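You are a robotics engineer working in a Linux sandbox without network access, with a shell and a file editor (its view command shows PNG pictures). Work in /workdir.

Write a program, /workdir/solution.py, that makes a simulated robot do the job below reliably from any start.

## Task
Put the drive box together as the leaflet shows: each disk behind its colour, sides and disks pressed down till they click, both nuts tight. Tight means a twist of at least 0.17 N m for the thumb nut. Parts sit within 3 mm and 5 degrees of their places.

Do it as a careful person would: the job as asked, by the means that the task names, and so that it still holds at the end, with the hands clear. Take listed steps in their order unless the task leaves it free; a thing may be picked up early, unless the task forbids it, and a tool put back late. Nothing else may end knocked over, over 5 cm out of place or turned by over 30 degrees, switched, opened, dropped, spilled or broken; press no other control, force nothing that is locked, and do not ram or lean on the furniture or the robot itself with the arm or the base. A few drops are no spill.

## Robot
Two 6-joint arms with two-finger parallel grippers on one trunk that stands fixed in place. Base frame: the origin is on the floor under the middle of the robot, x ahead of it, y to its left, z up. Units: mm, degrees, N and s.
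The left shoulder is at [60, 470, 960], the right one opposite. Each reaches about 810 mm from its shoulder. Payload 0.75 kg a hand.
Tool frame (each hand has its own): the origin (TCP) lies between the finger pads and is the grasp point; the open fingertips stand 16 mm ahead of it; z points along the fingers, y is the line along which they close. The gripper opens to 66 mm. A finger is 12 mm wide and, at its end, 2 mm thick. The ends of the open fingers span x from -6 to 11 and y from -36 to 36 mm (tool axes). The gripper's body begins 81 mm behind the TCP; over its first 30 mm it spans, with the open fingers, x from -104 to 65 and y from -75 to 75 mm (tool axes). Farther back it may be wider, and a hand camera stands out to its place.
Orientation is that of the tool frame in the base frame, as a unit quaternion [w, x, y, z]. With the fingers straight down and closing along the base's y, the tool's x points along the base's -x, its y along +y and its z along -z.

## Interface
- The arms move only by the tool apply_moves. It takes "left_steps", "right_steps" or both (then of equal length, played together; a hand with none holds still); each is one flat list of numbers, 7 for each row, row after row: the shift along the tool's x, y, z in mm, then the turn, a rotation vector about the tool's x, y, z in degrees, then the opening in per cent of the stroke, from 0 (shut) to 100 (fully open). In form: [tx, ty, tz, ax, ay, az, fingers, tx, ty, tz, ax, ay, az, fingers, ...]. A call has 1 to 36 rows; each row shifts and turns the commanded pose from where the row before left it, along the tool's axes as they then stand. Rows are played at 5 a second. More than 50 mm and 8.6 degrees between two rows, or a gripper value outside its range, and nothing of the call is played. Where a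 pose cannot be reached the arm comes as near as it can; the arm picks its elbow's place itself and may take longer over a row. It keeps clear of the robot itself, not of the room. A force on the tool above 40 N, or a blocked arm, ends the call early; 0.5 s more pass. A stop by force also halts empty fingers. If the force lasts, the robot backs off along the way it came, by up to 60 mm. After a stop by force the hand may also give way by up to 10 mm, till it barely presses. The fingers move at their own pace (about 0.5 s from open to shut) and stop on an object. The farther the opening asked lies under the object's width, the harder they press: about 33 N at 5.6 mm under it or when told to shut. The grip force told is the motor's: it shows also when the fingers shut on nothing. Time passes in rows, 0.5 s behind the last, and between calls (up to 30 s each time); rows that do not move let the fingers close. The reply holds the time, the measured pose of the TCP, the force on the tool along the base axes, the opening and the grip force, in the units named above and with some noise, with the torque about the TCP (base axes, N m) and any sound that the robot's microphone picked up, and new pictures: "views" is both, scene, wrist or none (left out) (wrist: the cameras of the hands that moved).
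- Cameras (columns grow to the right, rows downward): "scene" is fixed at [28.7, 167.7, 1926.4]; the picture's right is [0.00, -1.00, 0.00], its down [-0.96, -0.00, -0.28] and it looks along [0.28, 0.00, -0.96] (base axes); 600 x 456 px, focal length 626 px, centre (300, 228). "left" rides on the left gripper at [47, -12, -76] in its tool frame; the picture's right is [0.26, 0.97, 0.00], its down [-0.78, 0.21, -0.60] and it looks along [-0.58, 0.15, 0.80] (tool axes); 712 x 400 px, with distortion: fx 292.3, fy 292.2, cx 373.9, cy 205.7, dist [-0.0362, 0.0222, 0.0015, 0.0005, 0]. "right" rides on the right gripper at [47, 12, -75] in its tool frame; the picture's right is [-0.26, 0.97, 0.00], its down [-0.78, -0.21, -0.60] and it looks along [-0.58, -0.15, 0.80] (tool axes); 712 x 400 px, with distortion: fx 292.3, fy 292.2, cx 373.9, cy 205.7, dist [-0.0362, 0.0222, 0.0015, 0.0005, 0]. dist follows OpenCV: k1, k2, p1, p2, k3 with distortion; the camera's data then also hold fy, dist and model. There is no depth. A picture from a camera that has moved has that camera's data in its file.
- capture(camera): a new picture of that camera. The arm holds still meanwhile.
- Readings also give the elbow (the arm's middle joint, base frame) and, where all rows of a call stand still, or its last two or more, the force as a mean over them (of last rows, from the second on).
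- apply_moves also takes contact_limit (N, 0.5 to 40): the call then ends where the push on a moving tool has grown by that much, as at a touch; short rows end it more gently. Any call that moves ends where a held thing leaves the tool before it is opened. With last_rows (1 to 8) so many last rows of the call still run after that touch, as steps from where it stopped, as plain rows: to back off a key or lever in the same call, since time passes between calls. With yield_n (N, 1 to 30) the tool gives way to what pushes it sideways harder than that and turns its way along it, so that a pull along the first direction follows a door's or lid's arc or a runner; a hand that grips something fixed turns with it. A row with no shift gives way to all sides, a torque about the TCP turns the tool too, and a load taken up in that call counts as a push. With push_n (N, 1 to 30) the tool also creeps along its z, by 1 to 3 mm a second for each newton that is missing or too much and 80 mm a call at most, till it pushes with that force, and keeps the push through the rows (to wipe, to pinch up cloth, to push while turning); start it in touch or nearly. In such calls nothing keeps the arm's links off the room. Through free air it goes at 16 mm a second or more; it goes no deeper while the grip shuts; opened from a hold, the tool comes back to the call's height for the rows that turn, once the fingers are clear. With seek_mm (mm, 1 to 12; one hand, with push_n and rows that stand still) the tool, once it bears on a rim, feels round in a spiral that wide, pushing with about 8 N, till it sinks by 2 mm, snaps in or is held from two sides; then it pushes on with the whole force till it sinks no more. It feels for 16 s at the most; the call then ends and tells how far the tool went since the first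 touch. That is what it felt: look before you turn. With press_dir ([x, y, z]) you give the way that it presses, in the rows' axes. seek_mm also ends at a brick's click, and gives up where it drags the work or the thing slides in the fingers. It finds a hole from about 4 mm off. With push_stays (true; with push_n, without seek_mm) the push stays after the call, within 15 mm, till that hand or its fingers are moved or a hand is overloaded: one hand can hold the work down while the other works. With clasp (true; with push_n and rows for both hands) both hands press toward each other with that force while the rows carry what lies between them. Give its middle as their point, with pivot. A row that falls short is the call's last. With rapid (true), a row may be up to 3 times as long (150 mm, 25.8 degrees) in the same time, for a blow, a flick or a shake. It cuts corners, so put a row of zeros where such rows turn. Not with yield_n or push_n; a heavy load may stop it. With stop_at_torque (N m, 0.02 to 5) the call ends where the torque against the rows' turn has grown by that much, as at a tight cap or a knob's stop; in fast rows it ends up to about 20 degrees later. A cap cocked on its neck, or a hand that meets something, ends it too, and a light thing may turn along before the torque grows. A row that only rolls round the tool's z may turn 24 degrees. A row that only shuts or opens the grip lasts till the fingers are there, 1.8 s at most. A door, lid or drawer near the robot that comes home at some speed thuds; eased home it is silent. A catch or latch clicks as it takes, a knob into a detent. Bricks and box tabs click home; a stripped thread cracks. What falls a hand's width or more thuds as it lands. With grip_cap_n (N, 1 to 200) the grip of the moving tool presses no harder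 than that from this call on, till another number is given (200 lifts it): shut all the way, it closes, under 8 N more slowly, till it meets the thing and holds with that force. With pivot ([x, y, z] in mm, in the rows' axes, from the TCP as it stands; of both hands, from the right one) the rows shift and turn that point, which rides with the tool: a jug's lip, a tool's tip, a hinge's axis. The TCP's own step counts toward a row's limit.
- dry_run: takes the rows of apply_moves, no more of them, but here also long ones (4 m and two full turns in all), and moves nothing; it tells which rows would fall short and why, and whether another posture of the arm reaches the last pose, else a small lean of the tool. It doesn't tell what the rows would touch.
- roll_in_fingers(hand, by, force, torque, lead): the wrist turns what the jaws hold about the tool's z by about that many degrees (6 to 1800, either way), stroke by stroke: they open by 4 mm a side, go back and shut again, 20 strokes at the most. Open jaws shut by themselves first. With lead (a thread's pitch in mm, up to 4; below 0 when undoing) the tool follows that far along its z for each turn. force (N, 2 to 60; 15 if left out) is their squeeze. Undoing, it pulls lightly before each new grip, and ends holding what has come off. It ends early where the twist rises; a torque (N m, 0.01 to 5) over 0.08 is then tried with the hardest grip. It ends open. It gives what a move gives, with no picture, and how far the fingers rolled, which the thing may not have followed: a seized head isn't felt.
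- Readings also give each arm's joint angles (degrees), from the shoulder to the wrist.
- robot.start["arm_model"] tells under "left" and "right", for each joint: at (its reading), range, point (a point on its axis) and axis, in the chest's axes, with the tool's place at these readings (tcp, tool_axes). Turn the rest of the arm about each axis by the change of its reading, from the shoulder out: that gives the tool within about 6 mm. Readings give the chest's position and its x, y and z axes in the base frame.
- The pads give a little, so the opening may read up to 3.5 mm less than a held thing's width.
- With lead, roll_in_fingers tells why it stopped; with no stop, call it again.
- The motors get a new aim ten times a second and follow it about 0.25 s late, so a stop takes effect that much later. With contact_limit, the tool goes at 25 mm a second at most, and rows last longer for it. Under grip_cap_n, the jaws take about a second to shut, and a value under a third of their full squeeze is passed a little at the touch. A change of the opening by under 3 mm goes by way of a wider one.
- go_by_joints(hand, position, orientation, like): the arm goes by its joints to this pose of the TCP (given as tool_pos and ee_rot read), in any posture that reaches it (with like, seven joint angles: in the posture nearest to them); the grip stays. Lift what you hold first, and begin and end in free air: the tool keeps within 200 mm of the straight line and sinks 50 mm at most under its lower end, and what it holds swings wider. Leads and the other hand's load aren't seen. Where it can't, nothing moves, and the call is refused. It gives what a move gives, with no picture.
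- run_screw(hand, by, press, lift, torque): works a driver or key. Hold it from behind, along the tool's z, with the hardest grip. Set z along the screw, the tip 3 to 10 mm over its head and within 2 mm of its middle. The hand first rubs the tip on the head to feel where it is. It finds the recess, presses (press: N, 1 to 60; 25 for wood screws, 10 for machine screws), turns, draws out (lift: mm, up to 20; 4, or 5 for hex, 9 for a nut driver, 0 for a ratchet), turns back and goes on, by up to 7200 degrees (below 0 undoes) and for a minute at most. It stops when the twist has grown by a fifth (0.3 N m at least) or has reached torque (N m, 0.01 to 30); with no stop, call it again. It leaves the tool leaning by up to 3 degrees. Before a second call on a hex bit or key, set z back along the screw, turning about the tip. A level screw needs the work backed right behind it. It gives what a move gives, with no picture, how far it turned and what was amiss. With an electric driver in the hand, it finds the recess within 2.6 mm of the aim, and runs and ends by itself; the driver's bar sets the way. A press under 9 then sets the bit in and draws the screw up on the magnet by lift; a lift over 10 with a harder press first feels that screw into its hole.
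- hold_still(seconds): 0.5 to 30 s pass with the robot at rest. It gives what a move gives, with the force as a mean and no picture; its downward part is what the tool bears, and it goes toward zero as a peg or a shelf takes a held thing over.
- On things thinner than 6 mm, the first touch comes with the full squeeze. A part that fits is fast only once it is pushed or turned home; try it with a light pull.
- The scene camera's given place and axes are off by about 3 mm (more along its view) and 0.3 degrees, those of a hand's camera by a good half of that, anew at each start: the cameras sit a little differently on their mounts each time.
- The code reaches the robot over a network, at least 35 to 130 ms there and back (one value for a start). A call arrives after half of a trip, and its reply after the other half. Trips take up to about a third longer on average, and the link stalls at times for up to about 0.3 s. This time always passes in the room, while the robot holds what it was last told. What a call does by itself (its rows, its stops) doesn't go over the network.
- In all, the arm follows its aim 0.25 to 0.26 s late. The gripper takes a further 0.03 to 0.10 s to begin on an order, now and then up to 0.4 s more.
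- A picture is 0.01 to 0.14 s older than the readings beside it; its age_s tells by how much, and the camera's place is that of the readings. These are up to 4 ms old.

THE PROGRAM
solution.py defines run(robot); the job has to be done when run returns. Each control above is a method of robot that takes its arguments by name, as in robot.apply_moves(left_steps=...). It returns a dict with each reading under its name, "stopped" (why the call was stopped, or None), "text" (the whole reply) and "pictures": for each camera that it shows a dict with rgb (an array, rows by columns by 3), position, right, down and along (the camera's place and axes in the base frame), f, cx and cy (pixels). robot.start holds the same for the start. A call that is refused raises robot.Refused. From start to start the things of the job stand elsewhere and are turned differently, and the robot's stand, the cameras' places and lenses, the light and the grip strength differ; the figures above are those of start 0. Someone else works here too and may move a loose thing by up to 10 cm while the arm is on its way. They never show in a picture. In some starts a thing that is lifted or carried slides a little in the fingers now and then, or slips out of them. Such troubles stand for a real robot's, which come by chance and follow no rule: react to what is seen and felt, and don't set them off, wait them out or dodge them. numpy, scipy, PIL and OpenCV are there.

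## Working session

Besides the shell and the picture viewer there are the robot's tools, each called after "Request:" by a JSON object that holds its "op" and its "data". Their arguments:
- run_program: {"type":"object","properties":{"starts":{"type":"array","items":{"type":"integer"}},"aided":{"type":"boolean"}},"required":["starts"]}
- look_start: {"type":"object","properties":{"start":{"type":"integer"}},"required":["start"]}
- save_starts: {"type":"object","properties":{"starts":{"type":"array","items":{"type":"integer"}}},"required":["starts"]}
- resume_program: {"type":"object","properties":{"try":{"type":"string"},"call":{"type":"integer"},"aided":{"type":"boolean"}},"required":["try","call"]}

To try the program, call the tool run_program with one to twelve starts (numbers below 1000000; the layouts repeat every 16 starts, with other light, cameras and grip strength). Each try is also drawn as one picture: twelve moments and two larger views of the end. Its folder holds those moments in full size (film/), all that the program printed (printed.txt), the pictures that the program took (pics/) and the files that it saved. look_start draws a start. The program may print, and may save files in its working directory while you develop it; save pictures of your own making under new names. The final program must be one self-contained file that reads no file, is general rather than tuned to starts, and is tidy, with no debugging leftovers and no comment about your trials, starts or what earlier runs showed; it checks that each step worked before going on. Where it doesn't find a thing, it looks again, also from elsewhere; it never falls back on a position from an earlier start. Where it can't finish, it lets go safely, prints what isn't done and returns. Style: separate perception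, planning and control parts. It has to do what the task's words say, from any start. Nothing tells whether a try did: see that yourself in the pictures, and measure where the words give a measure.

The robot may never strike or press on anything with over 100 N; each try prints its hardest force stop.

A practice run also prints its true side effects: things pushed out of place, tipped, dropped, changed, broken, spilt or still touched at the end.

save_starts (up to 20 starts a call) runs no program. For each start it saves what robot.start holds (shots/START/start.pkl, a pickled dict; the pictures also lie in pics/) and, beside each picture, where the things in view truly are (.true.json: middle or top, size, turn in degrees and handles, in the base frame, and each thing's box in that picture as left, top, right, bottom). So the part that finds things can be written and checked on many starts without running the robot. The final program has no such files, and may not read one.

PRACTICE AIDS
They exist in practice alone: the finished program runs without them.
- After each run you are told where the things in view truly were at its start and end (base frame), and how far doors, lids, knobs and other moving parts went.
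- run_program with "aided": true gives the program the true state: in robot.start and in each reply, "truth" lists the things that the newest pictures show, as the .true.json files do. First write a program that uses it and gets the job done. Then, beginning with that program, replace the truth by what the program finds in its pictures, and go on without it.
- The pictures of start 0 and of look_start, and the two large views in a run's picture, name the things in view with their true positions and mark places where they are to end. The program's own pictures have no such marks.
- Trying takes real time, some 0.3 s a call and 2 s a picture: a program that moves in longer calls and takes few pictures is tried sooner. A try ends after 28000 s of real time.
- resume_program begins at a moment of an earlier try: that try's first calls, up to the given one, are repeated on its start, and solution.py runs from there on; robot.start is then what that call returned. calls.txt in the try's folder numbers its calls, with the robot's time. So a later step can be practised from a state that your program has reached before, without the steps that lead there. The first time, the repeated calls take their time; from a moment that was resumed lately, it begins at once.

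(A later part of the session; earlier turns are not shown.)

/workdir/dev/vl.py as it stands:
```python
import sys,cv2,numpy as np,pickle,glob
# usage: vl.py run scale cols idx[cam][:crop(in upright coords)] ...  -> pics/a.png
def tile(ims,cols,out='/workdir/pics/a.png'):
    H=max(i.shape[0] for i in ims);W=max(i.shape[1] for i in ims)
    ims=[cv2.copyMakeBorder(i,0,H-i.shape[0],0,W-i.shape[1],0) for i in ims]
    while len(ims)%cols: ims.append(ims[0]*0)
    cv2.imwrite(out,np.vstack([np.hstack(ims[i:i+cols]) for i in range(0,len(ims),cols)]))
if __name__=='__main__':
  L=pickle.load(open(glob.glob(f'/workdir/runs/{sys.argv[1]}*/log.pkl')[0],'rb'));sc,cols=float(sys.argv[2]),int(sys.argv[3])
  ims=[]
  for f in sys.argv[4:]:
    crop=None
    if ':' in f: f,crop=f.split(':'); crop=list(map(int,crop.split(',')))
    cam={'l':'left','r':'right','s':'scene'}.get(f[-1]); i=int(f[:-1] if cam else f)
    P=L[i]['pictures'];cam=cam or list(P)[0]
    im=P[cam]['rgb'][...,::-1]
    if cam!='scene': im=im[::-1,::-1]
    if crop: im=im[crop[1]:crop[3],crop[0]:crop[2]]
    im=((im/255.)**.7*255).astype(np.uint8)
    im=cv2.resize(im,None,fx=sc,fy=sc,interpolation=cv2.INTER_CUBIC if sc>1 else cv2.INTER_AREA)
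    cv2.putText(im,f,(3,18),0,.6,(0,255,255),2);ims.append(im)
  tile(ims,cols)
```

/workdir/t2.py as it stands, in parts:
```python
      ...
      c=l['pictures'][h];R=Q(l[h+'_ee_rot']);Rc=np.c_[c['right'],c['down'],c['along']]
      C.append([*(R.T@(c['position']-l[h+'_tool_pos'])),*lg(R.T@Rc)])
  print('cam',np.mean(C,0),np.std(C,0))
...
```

View /workdir/pics/b.png

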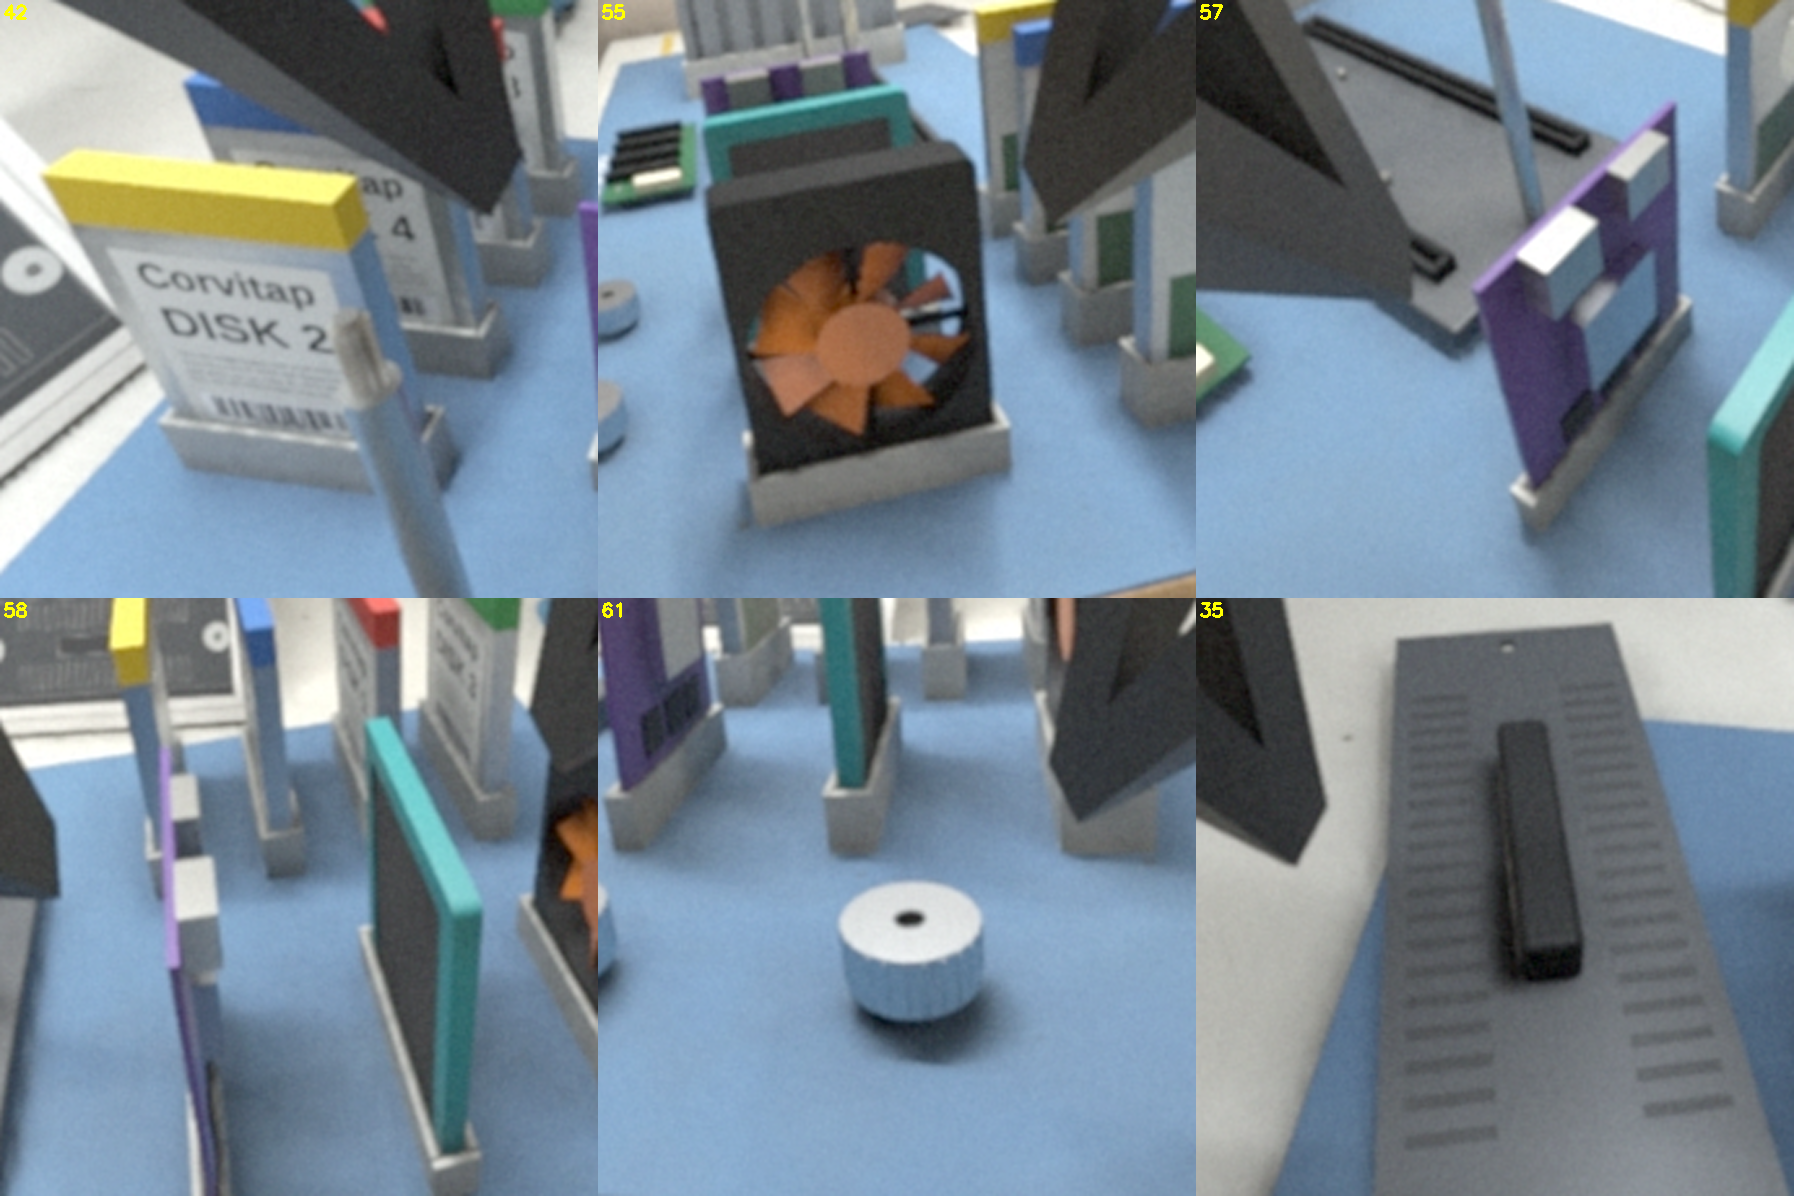

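View /workdir/pics/a.png

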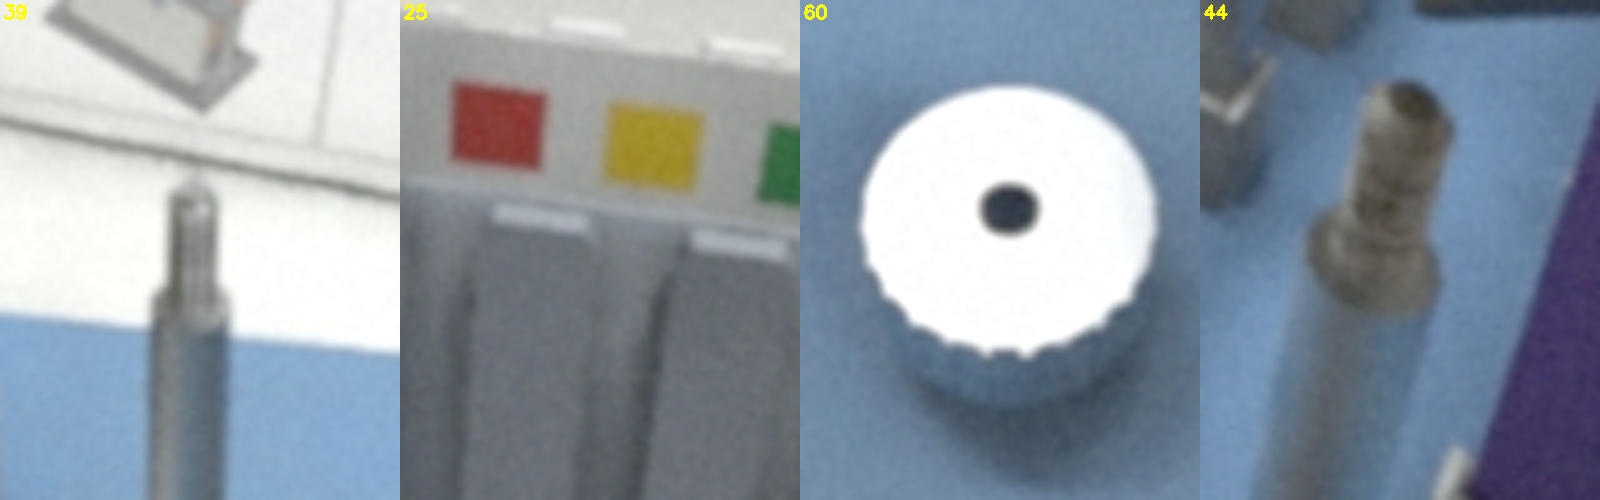

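```bash
mkdir -p /workdir/src; cd /workdir; cat > src/a_geometry.py <<'E'
import itertools

import cv2
import numpy as np
from scipy.spatial import ConvexHull
from scipy.spatial.transform import Rotation


# =====================================================================================================
# Geometry: poses are 4 x 4 matrices, lengths are in mm and angles in degrees
# =====================================================================================================

def rot(x=0.0, y=0.0, z=0.0):
    """Rotation matrix of a rotation vector."""
    return cv2.Rodrigues(np.radians([float(x), float(y), float(z)]))[0]


def rotvec(matrix):
    return np.degrees(Rotation.from_matrix(matrix[:3, :3]).as_rotvec())


def pose(place=(0, 0, 0), axes=None):
    out = np.eye(4)
    out[:3, 3] = place
    if axes is not None:
        out[:3, :3] = axes
    return out


def shift(x=0.0, y=0.0, z=0.0):
    return pose((x, y, z))


def turn(x=0.0, y=0.0, z=0.0):
    return pose(axes=rot(x, y, z))


def inv(frame):
    return pose(-frame[:3, :3].T @ frame[:3, 3], frame[:3, :3].T)


def apply(frame, points):
    return np.asarray(points, float) @ frame[:3, :3].T + frame[:3, 3]


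def from_step(step):
    """Pose of a step: three shifts and a rotation vector."""
    return pose(step[:3], rot(*step[3:6]))


def to_step(frame):
    return np.r_[frame[:3, 3], rotvec(frame)]


def between(start, end, share):
    return start @ from_step(share * to_step(inv(start) @ end))


def gap(start, end):
    """Distance and angle between two poses."""
    step = to_step(inv(start) @ end)
    return np.linalg.norm(step[:3]), np.linalg.norm(step[3:])


def step_map(frame):
    """Matrix that turns a small step of `frame` (in its own axes) into the same step of its parent."""
    axes, (x, y, z) = frame[:3, :3], frame[:3, 3]
    lever = np.radians([[0, -z, y], [z, 0, -x], [-y, x, 0]])
    return np.block([[axes, lever @ axes], [np.zeros((3, 3)), axes]])


def spread(mm, degrees):
    """Covariance of a pose from its standard deviations."""
    return np.diag(np.r_[np.broadcast_to(mm, 3), np.broadcast_to(degrees, 3)].astype(float) ** 2)


def heading(frame):
    return np.degrees(np.arctan2(frame[1, 0], frame[0, 0]))


def wrap(angle, period=360.0):
    return (angle + period / 2) % period - period / 2


class Solid:
    """A convex solid with its face planes and the edges that a camera can see."""

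    def __init__(self, corners, paint, traced=True):
        self.corners = np.asarray(corners, float)
        self.paint = paint
        hull = ConvexHull(self.corners)
        _, first = np.unique(hull.equations.round(4) + 0.0, axis=0, return_index=True)
        self.planes = hull.equations[first]
        self.edges = []
        on_face = np.abs(self.corners @ self.planes[:, :3].T + self.planes[:, 3]) < 1e-4
        for a, b in itertools.combinations(range(len(self.corners)) if traced else (), 2):
            faces = np.flatnonzero(on_face[a] & on_face[b])
            if len(faces) >= 2:
                self.edges.append((self.corners[a], self.corners[b], *self.planes[faces[[0, -1]], :3]))


def block(xs, ys, zs, paint, traced=True):
    """A box; a single number stands for a half width about zero."""
    spans = [(-span, span) if np.isscalar(span) else span for span in (xs, ys, zs)]
    return Solid(list(itertools.product(*spans)), paint, traced)


def around(middle, half):
    return middle - half, middle + half


def drum(x, y, radius, zs, paint, sides=12, traced=True):
    angles = np.arange(sides) * 2 * np.pi / sides
    return Solid([(x + radius * np.cos(a), y + radius * np.sin(a), z) for z in zs for a in angles], paint, traced)


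class Shape:
    """A rigid thing made of solids, with points strewn along its edges."""
    PITCH = 1.5

    def __init__(self, solids):
        self.solids = solids
        self.corners = np.vstack([solid.corners for solid in solids])
        edges = np.array([edge for solid in solids for edge in solid.edges]).reshape(-1, 4, 3)
        runs = edges[:, 1] - edges[:, 0]
        lengths = np.linalg.norm(runs, axis=1)
        counts = np.ceil(lengths / self.PITCH).astype(int)
        self.edge = edge = np.repeat(np.arange(len(edges)), counts)
        share = (np.arange(len(edge)) - (np.cumsum(counts) - counts)[edge] + 0.5) / counts[edge]
        self.points = edges[edge, 0] + runs[edge] * share[:, None]
        self.runs = runs[edge] / counts[edge, None]
        self.faces = edges[edge, 2:]
        self.rounded = np.einsum('ij,ij->i', self.faces[:, 0], self.faces[:, 1]) > 0.8
E
cat > src/c_vision.py <<'E'


# =====================================================================================================
# Perception, part 1: fitting the outlines of known shapes to a picture
# =====================================================================================================

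def tones(rgb):
    """Brightness and two colour contrasts on a log scale, so that differences hardly depend on the light."""
    mix = np.array([[0.30, 0.45, 0.25], [1.0, -1.0, 0.0], [0.5, 0.5, -1.0]], np.float32)
    return np.log(np.asarray(rgb, np.float32) + 25) @ mix.T


class View:
    """A picture without distortion, and the pose that its camera is read to have."""
    _maps = {}

    def __init__(self, picture):
        self.read = pose(picture['position'], Rotation.from_matrix(
            np.c_[picture['right'], picture['down'], picture['along']]).as_matrix())
        self.f = float(picture['f'])
        self.centre = np.array([picture['cx'], picture['cy']], float) - 0.5
        self.rgb = np.ascontiguousarray(picture['rgb'], np.uint8)
        self.size = np.array(self.rgb.shape[1::-1])
        usable = np.full(self.rgb.shape[:2], 255, np.uint8)
        if picture.get('dist') is not None:
            maps = self._undistortion(float(picture.get('fy', self.f)), tuple(picture['dist']))
            self.rgb = cv2.remap(self.rgb, *maps, cv2.INTER_CUBIC, borderMode=cv2.BORDER_REPLICATE)
            usable = cv2.remap(usable, *maps, cv2.INTER_NEAREST)
        self.usable = cv2.erode(usable, np.ones((7, 7), np.uint8), borderValue=0)
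        self.tones = cv2.GaussianBlur(tones(self.rgb), (0, 0), 0.6)

    def _undistortion(self, fy, dist):
        key = (self.f, fy, dist, *self.centre, *self.size)
        if key not in self._maps:
            cx, cy = self.centre
            real, ideal = (np.array([[self.f, 0, cx], [0, f, cy], [0, 0, 1]]) for f in (fy, self.f))
            self._maps[key] = cv2.initUndistortRectifyMap(real, np.array(dist), None, ideal,
                                                          tuple(map(int, self.size)), cv2.CV_32FC1)
        return self._maps[key]

    def pixels(self, points):
        """Where points, given in the camera's frame, lie in the picture."""
        return self.f * points[..., :2] / np.maximum(points[..., 2:], 1.0) + self.centre

    def rays(self, pixels):
        flat = (np.asarray(pixels, float) - self.centre) / self.f
        return np.concatenate([flat, np.ones_like(flat[..., :1])], axis=-1)

    def shows(self, pixels):
        at = np.clip(np.rint(pixels), 0, self.size - 1).astype(int)
        return self.usable[at[..., 1], at[..., 0]] > 0

    def sample(self, image, pixels):
        return cv2.remap(image, pixels.astype(np.float32), None, cv2.INTER_LINEAR, borderMode=cv2.BORDER_REPLICATE)


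def cast(view, bodies, pixels):
    """Depth and expected tones of the first solid behind each pixel. Bodies are (shape, pose in the camera)."""
    rays = view.rays(pixels)
    depth = np.full(len(rays), np.inf)
    colour = np.full((len(rays), 3), np.nan)
    for shape, frame in bodies:
        eye = inv(frame)[:3, 3]
        local = rays @ frame[:3, :3]
        for solid in shape.solids:
            corners = apply(frame, solid.corners)
            if corners[:, 2].max() < 1:
                continue
            near = np.arange(len(rays))
            if corners[:, 2].min() > 1:
                flat = corners[:, :2] / corners[:, 2:]
                (x0, y0), (x1, y1) = flat.min(0), flat.max(0)
                near = near[(rays[:, 0] > x0) & (rays[:, 0] < x1) & (rays[:, 1] > y0) & (rays[:, 1] < y1)]
            if not len(near):
                continue
            slope = local[near] @ solid.planes[:, :3].T + 1e-12
            reach = -(solid.planes[:, :3] @ eye + solid.planes[:, 3] + 0.02) / slope
            entries = np.where(slope < 0, reach, -np.inf)
            entry = entries.max(1)
            hit = (entry < np.where(slope > 0, reach, np.inf).min(1)) & (entry > 0) & (entry < depth[near])
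            depth[near[hit]] = entry[hit]
            upward = solid.planes[entries[hit].argmax(1), 2] > 0.6
            colour[near[hit]] = np.where(upward[:, None], *PAINT[solid.paint])
    return depth, tones(colour)


class Outline:
    """Points on the visible edges of some bodies, in the camera's frame, and the contrast expected there."""

    def __init__(self, view, bodies, hiders=(), spacing=4.0):
        found = [self._facing(view, shape, frame, spacing) for shape, frame in bodies]
        points, normals, index = (np.concatenate(column) for column in zip(*found))
        body = np.repeat(np.arange(len(bodies)), [len(each[0]) for each in found])
        edge = np.concatenate([shape.edge[each[2]] for (shape, _), each in zip(bodies, found)])
        pixels = view.pixels(points)
        depth, colour = cast(view, [*bodies, *hiders], np.vstack([pixels + k * normals for k in (0, -1.3, 1.3)]))
        count = len(points)
        contrast = colour[2 * count:] - colour[count:2 * count]
        keep = (depth[:count] > points[:, 2] - 0.8) & ~(np.linalg.norm(contrast, axis=1) < 0.05)
        self.points, self.normals, self.body, self.index = points[keep], normals[keep], body[keep], index[keep]
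        self.contrast = np.nan_to_num(contrast[keep])
        _, self.edge, lengths = np.unique((edge * len(bodies) + body)[keep], return_inverse=True, return_counts=True)
        self.weight = 1 / np.sqrt(1 + lengths[self.edge] / 6)

    @staticmethod
    def _facing(view, shape, frame, spacing):
        facing = np.einsum('ikj,ij->ik', shape.faces, inv(frame)[:3, 3] - shape.points) > 0
        points = apply(frame, shape.points)
        pixels = view.pixels(points)
        index = np.flatnonzero(np.where(shape.rounded, facing[:, 0] != facing[:, 1], facing.any(1))
                               & (points[:, 2] > 20) & view.shows(pixels))
        run = view.pixels(points[index] + shape.runs[index] @ frame[:3, :3].T) - pixels[index]
        length = np.linalg.norm(run, axis=1)
        keep = np.diff(np.floor(np.cumsum(length) / spacing), prepend=0) > 0
        normals = run[keep, ::-1] * (1, -1) / length[keep, None]
        return points[index[keep]], normals, index[keep]

    def strengths(self, view, offsets):
        """How well the picture matches each point's edge at these offsets along its normal."""
        line = view.pixels(self.points)[:, None] + offsets[:, None] * self.normals[:, None]
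        along = self.normals[:, None, ::-1] * (1, -1)
        profile = sum(view.sample(view.tones, line + k * along) for k in (-1.4, 0, 1.4)) / 3
        slope = np.gradient(profile, offsets[1] - offsets[0], axis=1)
        size = np.linalg.norm(slope, axis=2)
        expected = np.linalg.norm(self.contrast, axis=1)
        likeness = np.einsum('ikj,ij->ik', slope, self.contrast) / (size * expected[:, None] + 1e-9)
        trust = np.clip(expected / 0.45, 0, 0.95)[:, None]
        return size, (1 - trust + trust * np.clip(likeness + 0.15, 0, 1) ** 2) * view.shows(line)

    def matches(self, view, reach):
        """The three best edges on each point's normal: their offsets and their worth, from 0 to 1."""
        offsets = np.arange(-reach - 1, reach + 1.1, 0.5)
        size, likeness = self.strengths(view, offsets)
        left, middle, right = size[:, :-2], size[:, 1:-1], size[:, 2:]
        worth = ((middle > left) & (middle >= right)) * likeness[:, 1:-1] * middle ** 2 / (middle ** 2 + 0.05 ** 2)
        place = offsets[1:-1] + 0.25 * (right - left) / np.maximum(2 * middle - left - right, 1e-6)
        best = np.argsort(-worth, axis=1)[:, :3]
        return np.clip(np.take_along_axis(place, best, 1), -50, 50), np.take_along_axis(worth, best, 1)

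    def motion(self, view, frame):
        """Pixels (n x 2 x 6) that the points move by for each unit of a step of `frame`."""
        x, y, z = self.points.T
        zero = np.zeros_like(z)
        lens = view.f * np.array([[1 / z, zero, -x / z ** 2], [zero, 1 / z, -y / z ** 2]]).transpose(2, 0, 1)
        by_shift = lens @ frame[:3, :3]
        by_turn = np.radians(np.cross(apply(inv(frame), self.points)[:, None], by_shift))
        return np.concatenate([by_shift, by_turn], axis=2)


class Fit:
    """The pose, in a camera's frame, at which a rigid group of shapes matches the picture best."""
    NOISE = 0.9

    def __init__(self, view, group, frame, covariance, hiders=()):
        """`group` lists (shape, pose in the group); `frame` and `covariance` tell where it is expected."""
        self.view, self.group, self.hiders = view, group, hiders
        self.expected, self.covariance = frame, covariance
        self.frame, self.information = frame, np.zeros((6, 6))
        self.count, self.score = 0, 0.0
        outline = self._outline(frame)
        if len(outline.points) < 12:
            return
        motion = np.einsum('ij,ijk->ik', outline.normals, outline.motion(view, frame))
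        doubt = np.sqrt(np.percentile(np.einsum('ij,jk,ik->i', motion, covariance, motion), 80))
        if doubt > 1.5:
            self.frame = self._search(outline, doubt)
            outline = self._outline(self.frame)
        self._refine(outline, 5, (2.0, 1.5, 1.1, 0.9))
        self._refine(self._outline(self.frame), 3, (0.9, 0.7, 0.6, 0.6))

    def _outline(self, frame):
        return Outline(self.view, [(shape, frame @ place) for shape, place in self.group], self.hiders)

    def _search(self, outline, doubt):
        """Random search from coarse to fine for the step that lays most points on a fitting edge."""
        rng = np.random.default_rng(0)
        root = np.linalg.cholesky(self.covariance + 1e-9 * np.eye(6))
        crowd = rng.normal(size=(2500, 6)) * 1.3
        anchor = np.zeros(6)
        blur = max(doubt / 3, 1.2)
        for stage in itertools.count():
            if stage % 3 == 0:
                frame = self.expected @ from_step(root @ anchor)
                outline = self._outline(frame) if stage else outline
                if len(outline.points) < 12:
                    return self.expected
                some = slice(None, None, 1 + len(outline.points) // 600)
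                reach = int(min(3 * doubt + 4, 90))
                size, likeness = outline.strengths(self.view, np.arange(-reach, reach + 1.0))
                worth = (likeness * size ** 2 / (size ** 2 + 0.1 ** 2) * outline.weight[:, None])[some]
                worth = (worth / outline.weight[some].sum()).astype(np.float32)
                motion = np.einsum('ij,ijk->ik', outline.normals, outline.motion(self.view, frame))[some] @ root
            soft = cv2.dilate(worth, np.ones((1, 2 * int(blur / 2) + 1), np.uint8))
            soft = cv2.GaussianBlur(soft, (2 * int(3 * blur) + 1, 1), 0.6 * blur)
            soft[:, [0, -1]] = 0.5 * soft.mean(1, keepdims=True)
            columns = np.clip(np.rint((crowd - anchor) @ motion.T) + reach, 0, 2 * reach).astype(np.int32)
            scores = soft[np.arange(len(soft)), columns].sum(1) - 0.002 * (crowd ** 2).sum(1)
            best = crowd[np.argsort(-scores)[:40]]
            if blur < 0.9:
                return self.expected @ from_step(root @ best[0])
            if stage % 3 == 2:
                anchor = best[0]
            blur *= 0.75
            scatter = np.linalg.cholesky(np.linalg.inv(motion.T @ motion / len(motion) / blur ** 2 * 2 + 4 * np.eye(6)))
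            crowd = np.vstack([best, np.repeat(best, 25, axis=0) + rng.normal(size=(1000, 6)) @ scatter.T])

    def _refine(self, outline, reach, widths):
        self.outline, self.count, self.score = outline, len(outline.points), 0.0
        if self.count < 12:
            return
        places, worth = outline.matches(self.view, reach)
        motion = np.einsum('ij,ijk->ik', outline.normals, outline.motion(self.view, self.frame))
        prior = np.linalg.inv(self.covariance)
        home = to_step(inv(self.frame) @ self.expected)
        step = np.zeros(6)
        for width in np.repeat(widths, 3):
            miss = places - (motion @ step)[:, None]
            belief = worth * np.exp(-0.5 * (miss / width) ** 2)
            belief /= belief.sum(1, keepdims=True) + 0.15
            weight = outline.weight / self.NOISE ** 2
            self.information = motion.T @ (motion * (weight * belief.sum(1))[:, None])
            pull = motion.T @ (weight * (belief * places).sum(1))
            step = np.linalg.solve(self.information + prior, pull + prior @ home)
        self.frame = self.frame @ from_step(step)
        self.pull = pull - self.information @ step
        self.found = ((np.abs(miss) < 1.0) & (worth > 0.2)).any(1)
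        self.score = float(np.average(self.found, weights=outline.weight))
E
cat > dev/pmodel.py <<'E'
# parametrised model for measuring
PAINT={k:np.array(v,float) for k,v in dict(
 table=[(200,200,190),(200,200,190)],board=[(70,110,155),(90,70,50)],base=[(90,92,98),(30,40,52)],black=[(22,22,24),(12,12,13)],
 steel=[(200,200,200),(80,100,115)],holder=[(170,170,165),(100,102,102)],pcb=[(55,105,65),(25,55,35)],cream=[(225,220,185),(110,110,85)],
 rear=[(130,135,145),(72,78,88)],front=[(220,220,215),(130,130,125)],alu=[(170,175,178),(120,130,138)],
 red=[(200,70,70),(130,30,30)],yellow=[(240,210,60),(170,140,20)],green=[(70,165,85),(30,105,45)],blue=[(65,110,210),(25,60,135)],
 purple=[(140,100,190),(60,35,100)],teal=[(70,180,175),(20,110,110)],fan=[(55,55,58),(22,22,23)],mesh=[(45,45,45),(40,40,42)],
 lid=[(70,73,80),(35,37,40)],chip=[(65,65,70),(30,30,30)],finger=[(20,20,20),(20,20,20)]).items()}
P0=dict(bx0=-175,bx1=145,by=340,bt=12,basex=52,basey=112,baseh=10,railx=37,railw=4,raily=92.5,railh=18,posty=101,postr=4,posth=120,studr=2.5,studh=135,
 hh=20,hdx=38,hdy=8,hcy=4,hfy=6,hny=10.5,hph=25,hpx=93,hpr0=147,hpr1=159,hpf0=196,hpf1=208,
 bpz=8,bpt=1.6,bpx=28,bpy=58,sk0=46,skp=26,skw=4,skx=24,skh=9,crx0=-4,crx1=22,cry0=-55,cry1=-45,crh=8,
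 dx=35,dy=5,dh=106,dcap=94,fx=35,fy=3,fh=100,fmx=29,fmz=94,nx=35,ny=7.5,nh=100,cx=35,cy=.9,ch=100,cy0=-168,ctilt=1.5,cb0=8,cb1=26,cbz0=86,cbz1=100,cby=8,
 px=90,pt=1.2,ph=110,ribd=5.8,ribh=109,ribz=12,ry=155.3,fry=199.7,
 r0a=90,r0b=81.5,r1a=66,r1b=51.5,r2a=40.5,r2b=25.5,r3a=14.5,r3b=-.5,r4a=-11.5,r4b=-26.5,r5a=-37.5,r5b=-50,r6a=-53,r6b=-68,r7a=-84,r7b=-90,
 sw0=46,swp=26,sww=7,swz0=88,swz1=100)
P0.update(r0a=90,r0b=83,r1a=76,r1b=62.5,r2a=51.5,r2b=36.5,r3a=25.5,r3b=10.5,r4a=-.5,r4b=-15.5,r5a=-26.5,r5b=-44,r6a=-47,r6b=-67,r7a=-84,r7b=-90,sw0=57)
def model(P):
    p=type('p',(),P)
    fixed=[block((-1000,1000),1500,(-40,-p.bt),'table',False),block((p.bx0,p.bx1),p.by,(-p.bt,0),'board'),block(p.basex,p.basey,(0,p.baseh),'base')]
    for s in(-1,1):
        fixed+=[block(around(s*p.railx,p.railw),p.raily,(p.baseh,p.railh),'black'),drum(0,s*p.posty,p.postr,(p.baseh,p.posth),'steel'),drum(0,s*p.posty,p.studr,(p.posth,p.studh),'steel')]
    for y in(-160,-202,-244,-286): fixed.append(block(around(80,p.hdx),around(y,p.hdy),(0,p.hh),'holder'))
    for y,w in((p.cy0,p.hcy),(-226,p.hfy),(-286,p.hny)): fixed.append(block(around(-40,p.hdx),around(y,w),(0,p.hh),'holder'))
    for ys in((p.hpr0,p.hpr1),(p.hpf0,p.hpf1)): fixed.append(block(around(-5,p.hpx),ys,(0,p.hph),'holder'))
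    G={'fixed':(fixed,np.eye(4))}
    G['backplane']=([block(p.bpx,p.bpy,(0,p.bpt),'pcb'),block((p.crx0,p.crx1),(p.cry0,p.cry1),(p.bpt,p.crh),'cream')]+[block(p.skx,around(p.sk0-i*p.skp,p.skw),(p.bpt,p.skh),'black') for i in range(4)],shift(-120,0,p.bpz))
    for c,y in zip(('yellow','blue','red','green'),(-160,-202,-244,-286)):
        G[c]=([block(p.dx,p.dy,(6,p.dcap),'alu'),block(p.dx,p.dy,(p.dcap,p.dh),c)],shift(80,y,0))
    G['filter']=([block(p.fx,p.fy,(0,p.fh),'teal'),block(p.fmx,p.fy+.05,(6,p.fmz),'mesh')],shift(-40,-226,0))
    G['fan']=([block(p.nx,p.ny,(0,p.nh),'fan')],shift(-40,-286,0))
    G['card']=([block(p.cx,p.cy,(0,p.ch),'purple')]+[block((s*p.cb0,s*p.cb1),(-p.cby,-p.cy),(p.cbz0,p.cbz1),'steel') for s in(-1,1)],shift(-40,p.cy0,0)@turn(p.ctilt))
    for n,s,y in(('rear',-1,p.ry),('front',1,p.fry)):
        S=[block(p.pt,p.px,(0,p.ph),n)]
        for i in range(8):
            a,b=P[f'r{i}a'],P[f'r{i}b'];c=P.get('cham',1.5);ch=P.get('chamh',3)
            S.append(Solid([(x,yy,z) for x in(s*p.pt,s*p.ribd) for yy,z in((a,p.ribz),(b,p.ribz),(a,p.ribh-ch),(b,p.ribh-ch),(a-c,p.ribh),(b+c,p.ribh))],n))
        if n=='front':
            for i,c in enumerate(('red','yellow','green','blue')): S.append(block((-p.pt-.1,0),around(p.sw0-i*p.swp,p.sww),(p.swz0,p.swz1),c))
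        G[n]=(S,shift(-5,y,0)@turn(z=90))
    return G
E
cat > dev/dbg.py <<'E'
import pickle,glob,sys,time
sys.path.insert(0,'/workdir/dev')
from vl import tile
import numpy as np,cv2
np.set_printoptions(precision=2,suppress=True,linewidth=200)
def load(run): return pickle.load(open(glob.glob(f'/workdir/runs/{run}*/log.pkl')[0],'rb'))
def overlay(view,sets,sc=2,flip=True,label='',crop=None):
    im=((view.rgb[...,::-1]/255.)**.7*255).astype(np.uint8)
    im=cv2.resize(im,None,fx=sc,fy=sc,interpolation=cv2.INTER_CUBIC)
    for pts,found,*col in sets:
        px=(view.pixels(pts)+.5)*sc-.5
        for (u,v),f in zip(px,np.broadcast_to(found,len(px))):
            if abs(u)<1e4 and abs(v)<1e4: cv2.circle(im,(int(u*16),int(v*16)),12 if sc>1.4 else 6,(col[0] if col else (0,255,0)) if f else (0,0,255),-1,cv2.LINE_AA,4)
    if flip: im=im[::-1,::-1].copy()
    if crop: im=im[int(crop[1]*sc):int(crop[3]*sc),int(crop[0]*sc):int(crop[2]*sc)].copy()
    cv2.putText(im,label,(3,18),0,.6,(0,255,255),2)
    return im
E
cat > t3.py <<'E'
for f in('src/a_geometry.py','dev/pmodel.py','src/c_vision.py','dev/dbg.py'): exec(open(f).read())
L=load('005');B=shift(420,125,752)
G=[(Shape(s),T) for s,T in model(P0).values()]
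mask={}
for h in('left','right'):
    A=np.array([l['pictures'][h]['rgb'].max(2) for l in L if h in l['pictures']])
    m=(np.percentile(A,93,axis=0)<75).astype(np.uint8);m=cv2.morphologyEx(m,cv2.MORPH_OPEN,np.ones((5,5)));mask[h]=cv2.dilate(m,np.ones((11,11)))
pickle.dump(mask,open('dev/mask.pkl','wb'))
ims=[];out={}
for i,l in enumerate(L[:64]):
    if i<2 or 45<i<52: continue
    h=list(l['pictures'])[0];v=View(l['pictures'][h]);v.usable[mask[h]>0]=0
    T=inv(v.read)@B;M=step_map(inv(T));t=time.time()
    F=Fit(v,G,T,M@spread(6,2.5)@M.T)
    out[i]=(h,F.frame,F.score)
    print(i,h[0],F.count,round(F.score,2),to_step(T@inv(F.frame)).round(1),round(time.time()-t,1),end=' | ')
    if i in(3,6,19,57): ims.append(overlay(v,[(F.outline.points,F.found)],1.3,label=str(i)))
tile(ims,2);pickle.dump(out,open('dev/cams005.pkl','wb'))
E
python3 t3.py
```

```text
2 l 1275 0.51 [ 4.9 -4.1  4.3 -2.3 -3.2  6.9] 0.3 | 3 l 1563 0.54 [ 3.2 -1.   5.2 -1.7 -3.2  6.7] 0.4 | 4 l 1680 0.53 [ 3.3 -1.5  5.3 -1.8 -3.1  6.3] 0.4 | 5 l 1765 0.55 [ 3.8  3.   3.7  0.6 -2.6  7.2] 0.4 | 6 l 1496 0.65 [ 5.4  3.6  3.3  1.6 -3.4  6.7] 0.3 | 7 l 1537 0.52 [ 2.6 -1.9  4.1 -1.  -3.   7.2] 0.3 | 8 l 1215 0.53 [ 4.5 -0.6  4.8 -1.7 -3.4  6.8] 0.4 | 9 l 1166 0.47 [ 2.6 -6.8  5.5 -2.9 -3.1  7.1] 0.3 | 10 l 665 0.56 [-0.3 -5.7  5.4 -2.6 -2.3  7.4] 0.3 | 11 l 1172 0.54 [ 3.9 -0.5  5.  -1.5 -2.9  6.3] 0.4 | 12 l 1270 0.57 [ 7.7 -1.4  4.8 -2.  -5.2  5. ] 0.3 | 13 l 1362 0.56 [ 4.9  0.   3.2 -1.1 -5.1  4.7] 0.3 | 14 l 1306 0.52 [ 5.9  0.3  4.  -0.9 -5.7  4.8] 0.3 | 15 l 1181 0.52 [ 2.8 -1.3  4.5 -1.5 -4.7  6. ] 0.4 | 16 l 1313 0.45 [ 3.8  0.7  5.8 -1.1 -4.1  7.1] 0.3 | 17 l 1402 0.45 [ 3.3  2.6  6.6 -0.  -3.2  7.7] 0.3 | 18 l 1308 0.41 [ 2.8  3.5  4.   0.3 -4.9  7.3] 0.3 | 19 l 1810 0.52 [ 4.1 -1.2  4.9 -0.9 -2.8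  7.1] 0.4 | 20 l 1158 0.6 [ 5.2 -6.1  3.6 -2.4 -3.1  7. ] 0.3 | 21 l 795 0.47 [10.6  0.5  4.2 -1.7 -6.1  5.3] 0.2 | 22 l 808 0.46 [ 9.6 -0.9  4.8 -1.8 -5.7  5.8] 0.2 | 23 l 894 0.45 [ 2.7 -2.2  6.2 -1.9 -4.1  5.7] 0.3 | 24 l 637 0.5 [ 3.4 -2.9 -1.7 -2.3 -4.9  4.4] 0.2 | 25 l 619 0.53 [ 7.8 -1.7 -1.7 -1.9 -5.4  3.6] 0.2 | 26 l 1010 0.58 [ 8.8 -0.7  9.2 -1.7 -4.3  6.3] 0.3 | 27 l 1129 0.54 [ 8.1 -1.8  9.2 -1.9 -4.   6.4] 0.3 | 28 l 1157 0.58 [ 5.6 -6.2  4.7 -2.4 -3.   6.7] 0.3 | 29 l 1492 0.49 [ 5.1  4.2  3.8  1.9 -3.7  6.9] 0.3 | 30 l 1297 0.58 [ 6.   4.7  4.4  1.9 -4.2  6.2] 0.3 | 31 l 1137 0.54 [ 4.6  2.1  4.7  1.7 -5.   5.5] 0.3 | 32 l 1150 0.54 [ 3.5  2.6  5.1  1.9 -4.9  6.1] 0.3 | 33 l 1167 0.53 [ 1.5 -0.5  1.8  0.5 -2.5  6.7] 0.3 | 34 l 334 0.6 [ 0.  -6.2  0.5 -2.2 -2.   7.5] 0.2 | 35 l 231 0.45 [ 4.2  4.1  4.4  0.2 -3.7  6.9] 0.2 | 36 l 130 0.36 [ 4.6  1.9  7.2  0.5 -3.2  5.3] 0.1 | 37 l 524 0.57 [ 4.2  2.7  3.2  1.2 -4.   6.9] 0.2 | 38 l 1228 0.52 [ 5.3 -5.   3.  -2.3 -3.6  7. ] 0.3 | 39 l 968 0.53 [ 5.7 -3.7  0.2 -2.1 -4.9  7.2] 0.2 | 40 l 942 0.63 [ 0.6 -0.9  1.1 -1.  -3.4  7.7] 0.3 | 41 l 1059 0.58 [ 0.4  0.1  4.3  0.3 -2.7  7.7] 0.3 | 42 l 912 0.57 [ 2.3  1.6  3.8  1.8 -3.6  7. ] 0.3 | 43 l 1014 0.58 [ 2.  -0.5  4.7  0.5 -3.5  7.8] 0.4 | 44 l 907 0.6 [ 2.8  1.1  3.8  0.9 -3.7  7.5] 0.3 | 45 l 1177 0.57 [ 4.1 -1.2  3.5 -0.9 -3.4  7.1] 0.3 | 52 r 1529 0.52 [-5.6 -0.5  3.1  0.7  1.1 -3.6] 0.3 | 53 r 1342 0.6 [-5.5  0.7  1.1  1.8  2.7 -3.2] 0.3 | 54 r 1042 0.62 [-6.   1.3  1.3  0.9  3.7 -2.1] 0.3 | 55 r 1137 0.61 [-4.8  0.6  0.7  0.5  3.7 -2.3] 0.3 | 56 r 1291 0.56 [-6.7  0.5  1.5  1.4  1.9 -3.4] 0.3 | 57 r 1745 0.49 [-7.4  1.5  1.9  1.4  1.8 -3.5] 0.3 | 58 r 1451 0.57 [-6.2  1.2  5.6 -0.4  1.5 -4.4] 0.3 | 59 r 1272 0.59 [-5.3  2.6  3.1  1.1  0.8 -4.3] 0.3 | 60 r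 1033 0.49 [-5.6  5.   2.6  1.7  1.2 -4.3] 0.2 | 61 r 1007 0.51 [-5.8  4.1  6.9 -0.6  1.8 -3.8] 0.3 | 62 r 1203 0.6 [-5.7  3.   2.7  1.   0.8 -4.2] 0.3 | 63 r 1494 0.53 [-6.5  3.2  2.1  1.4  1.3 -3.5] 0.3 | 
```

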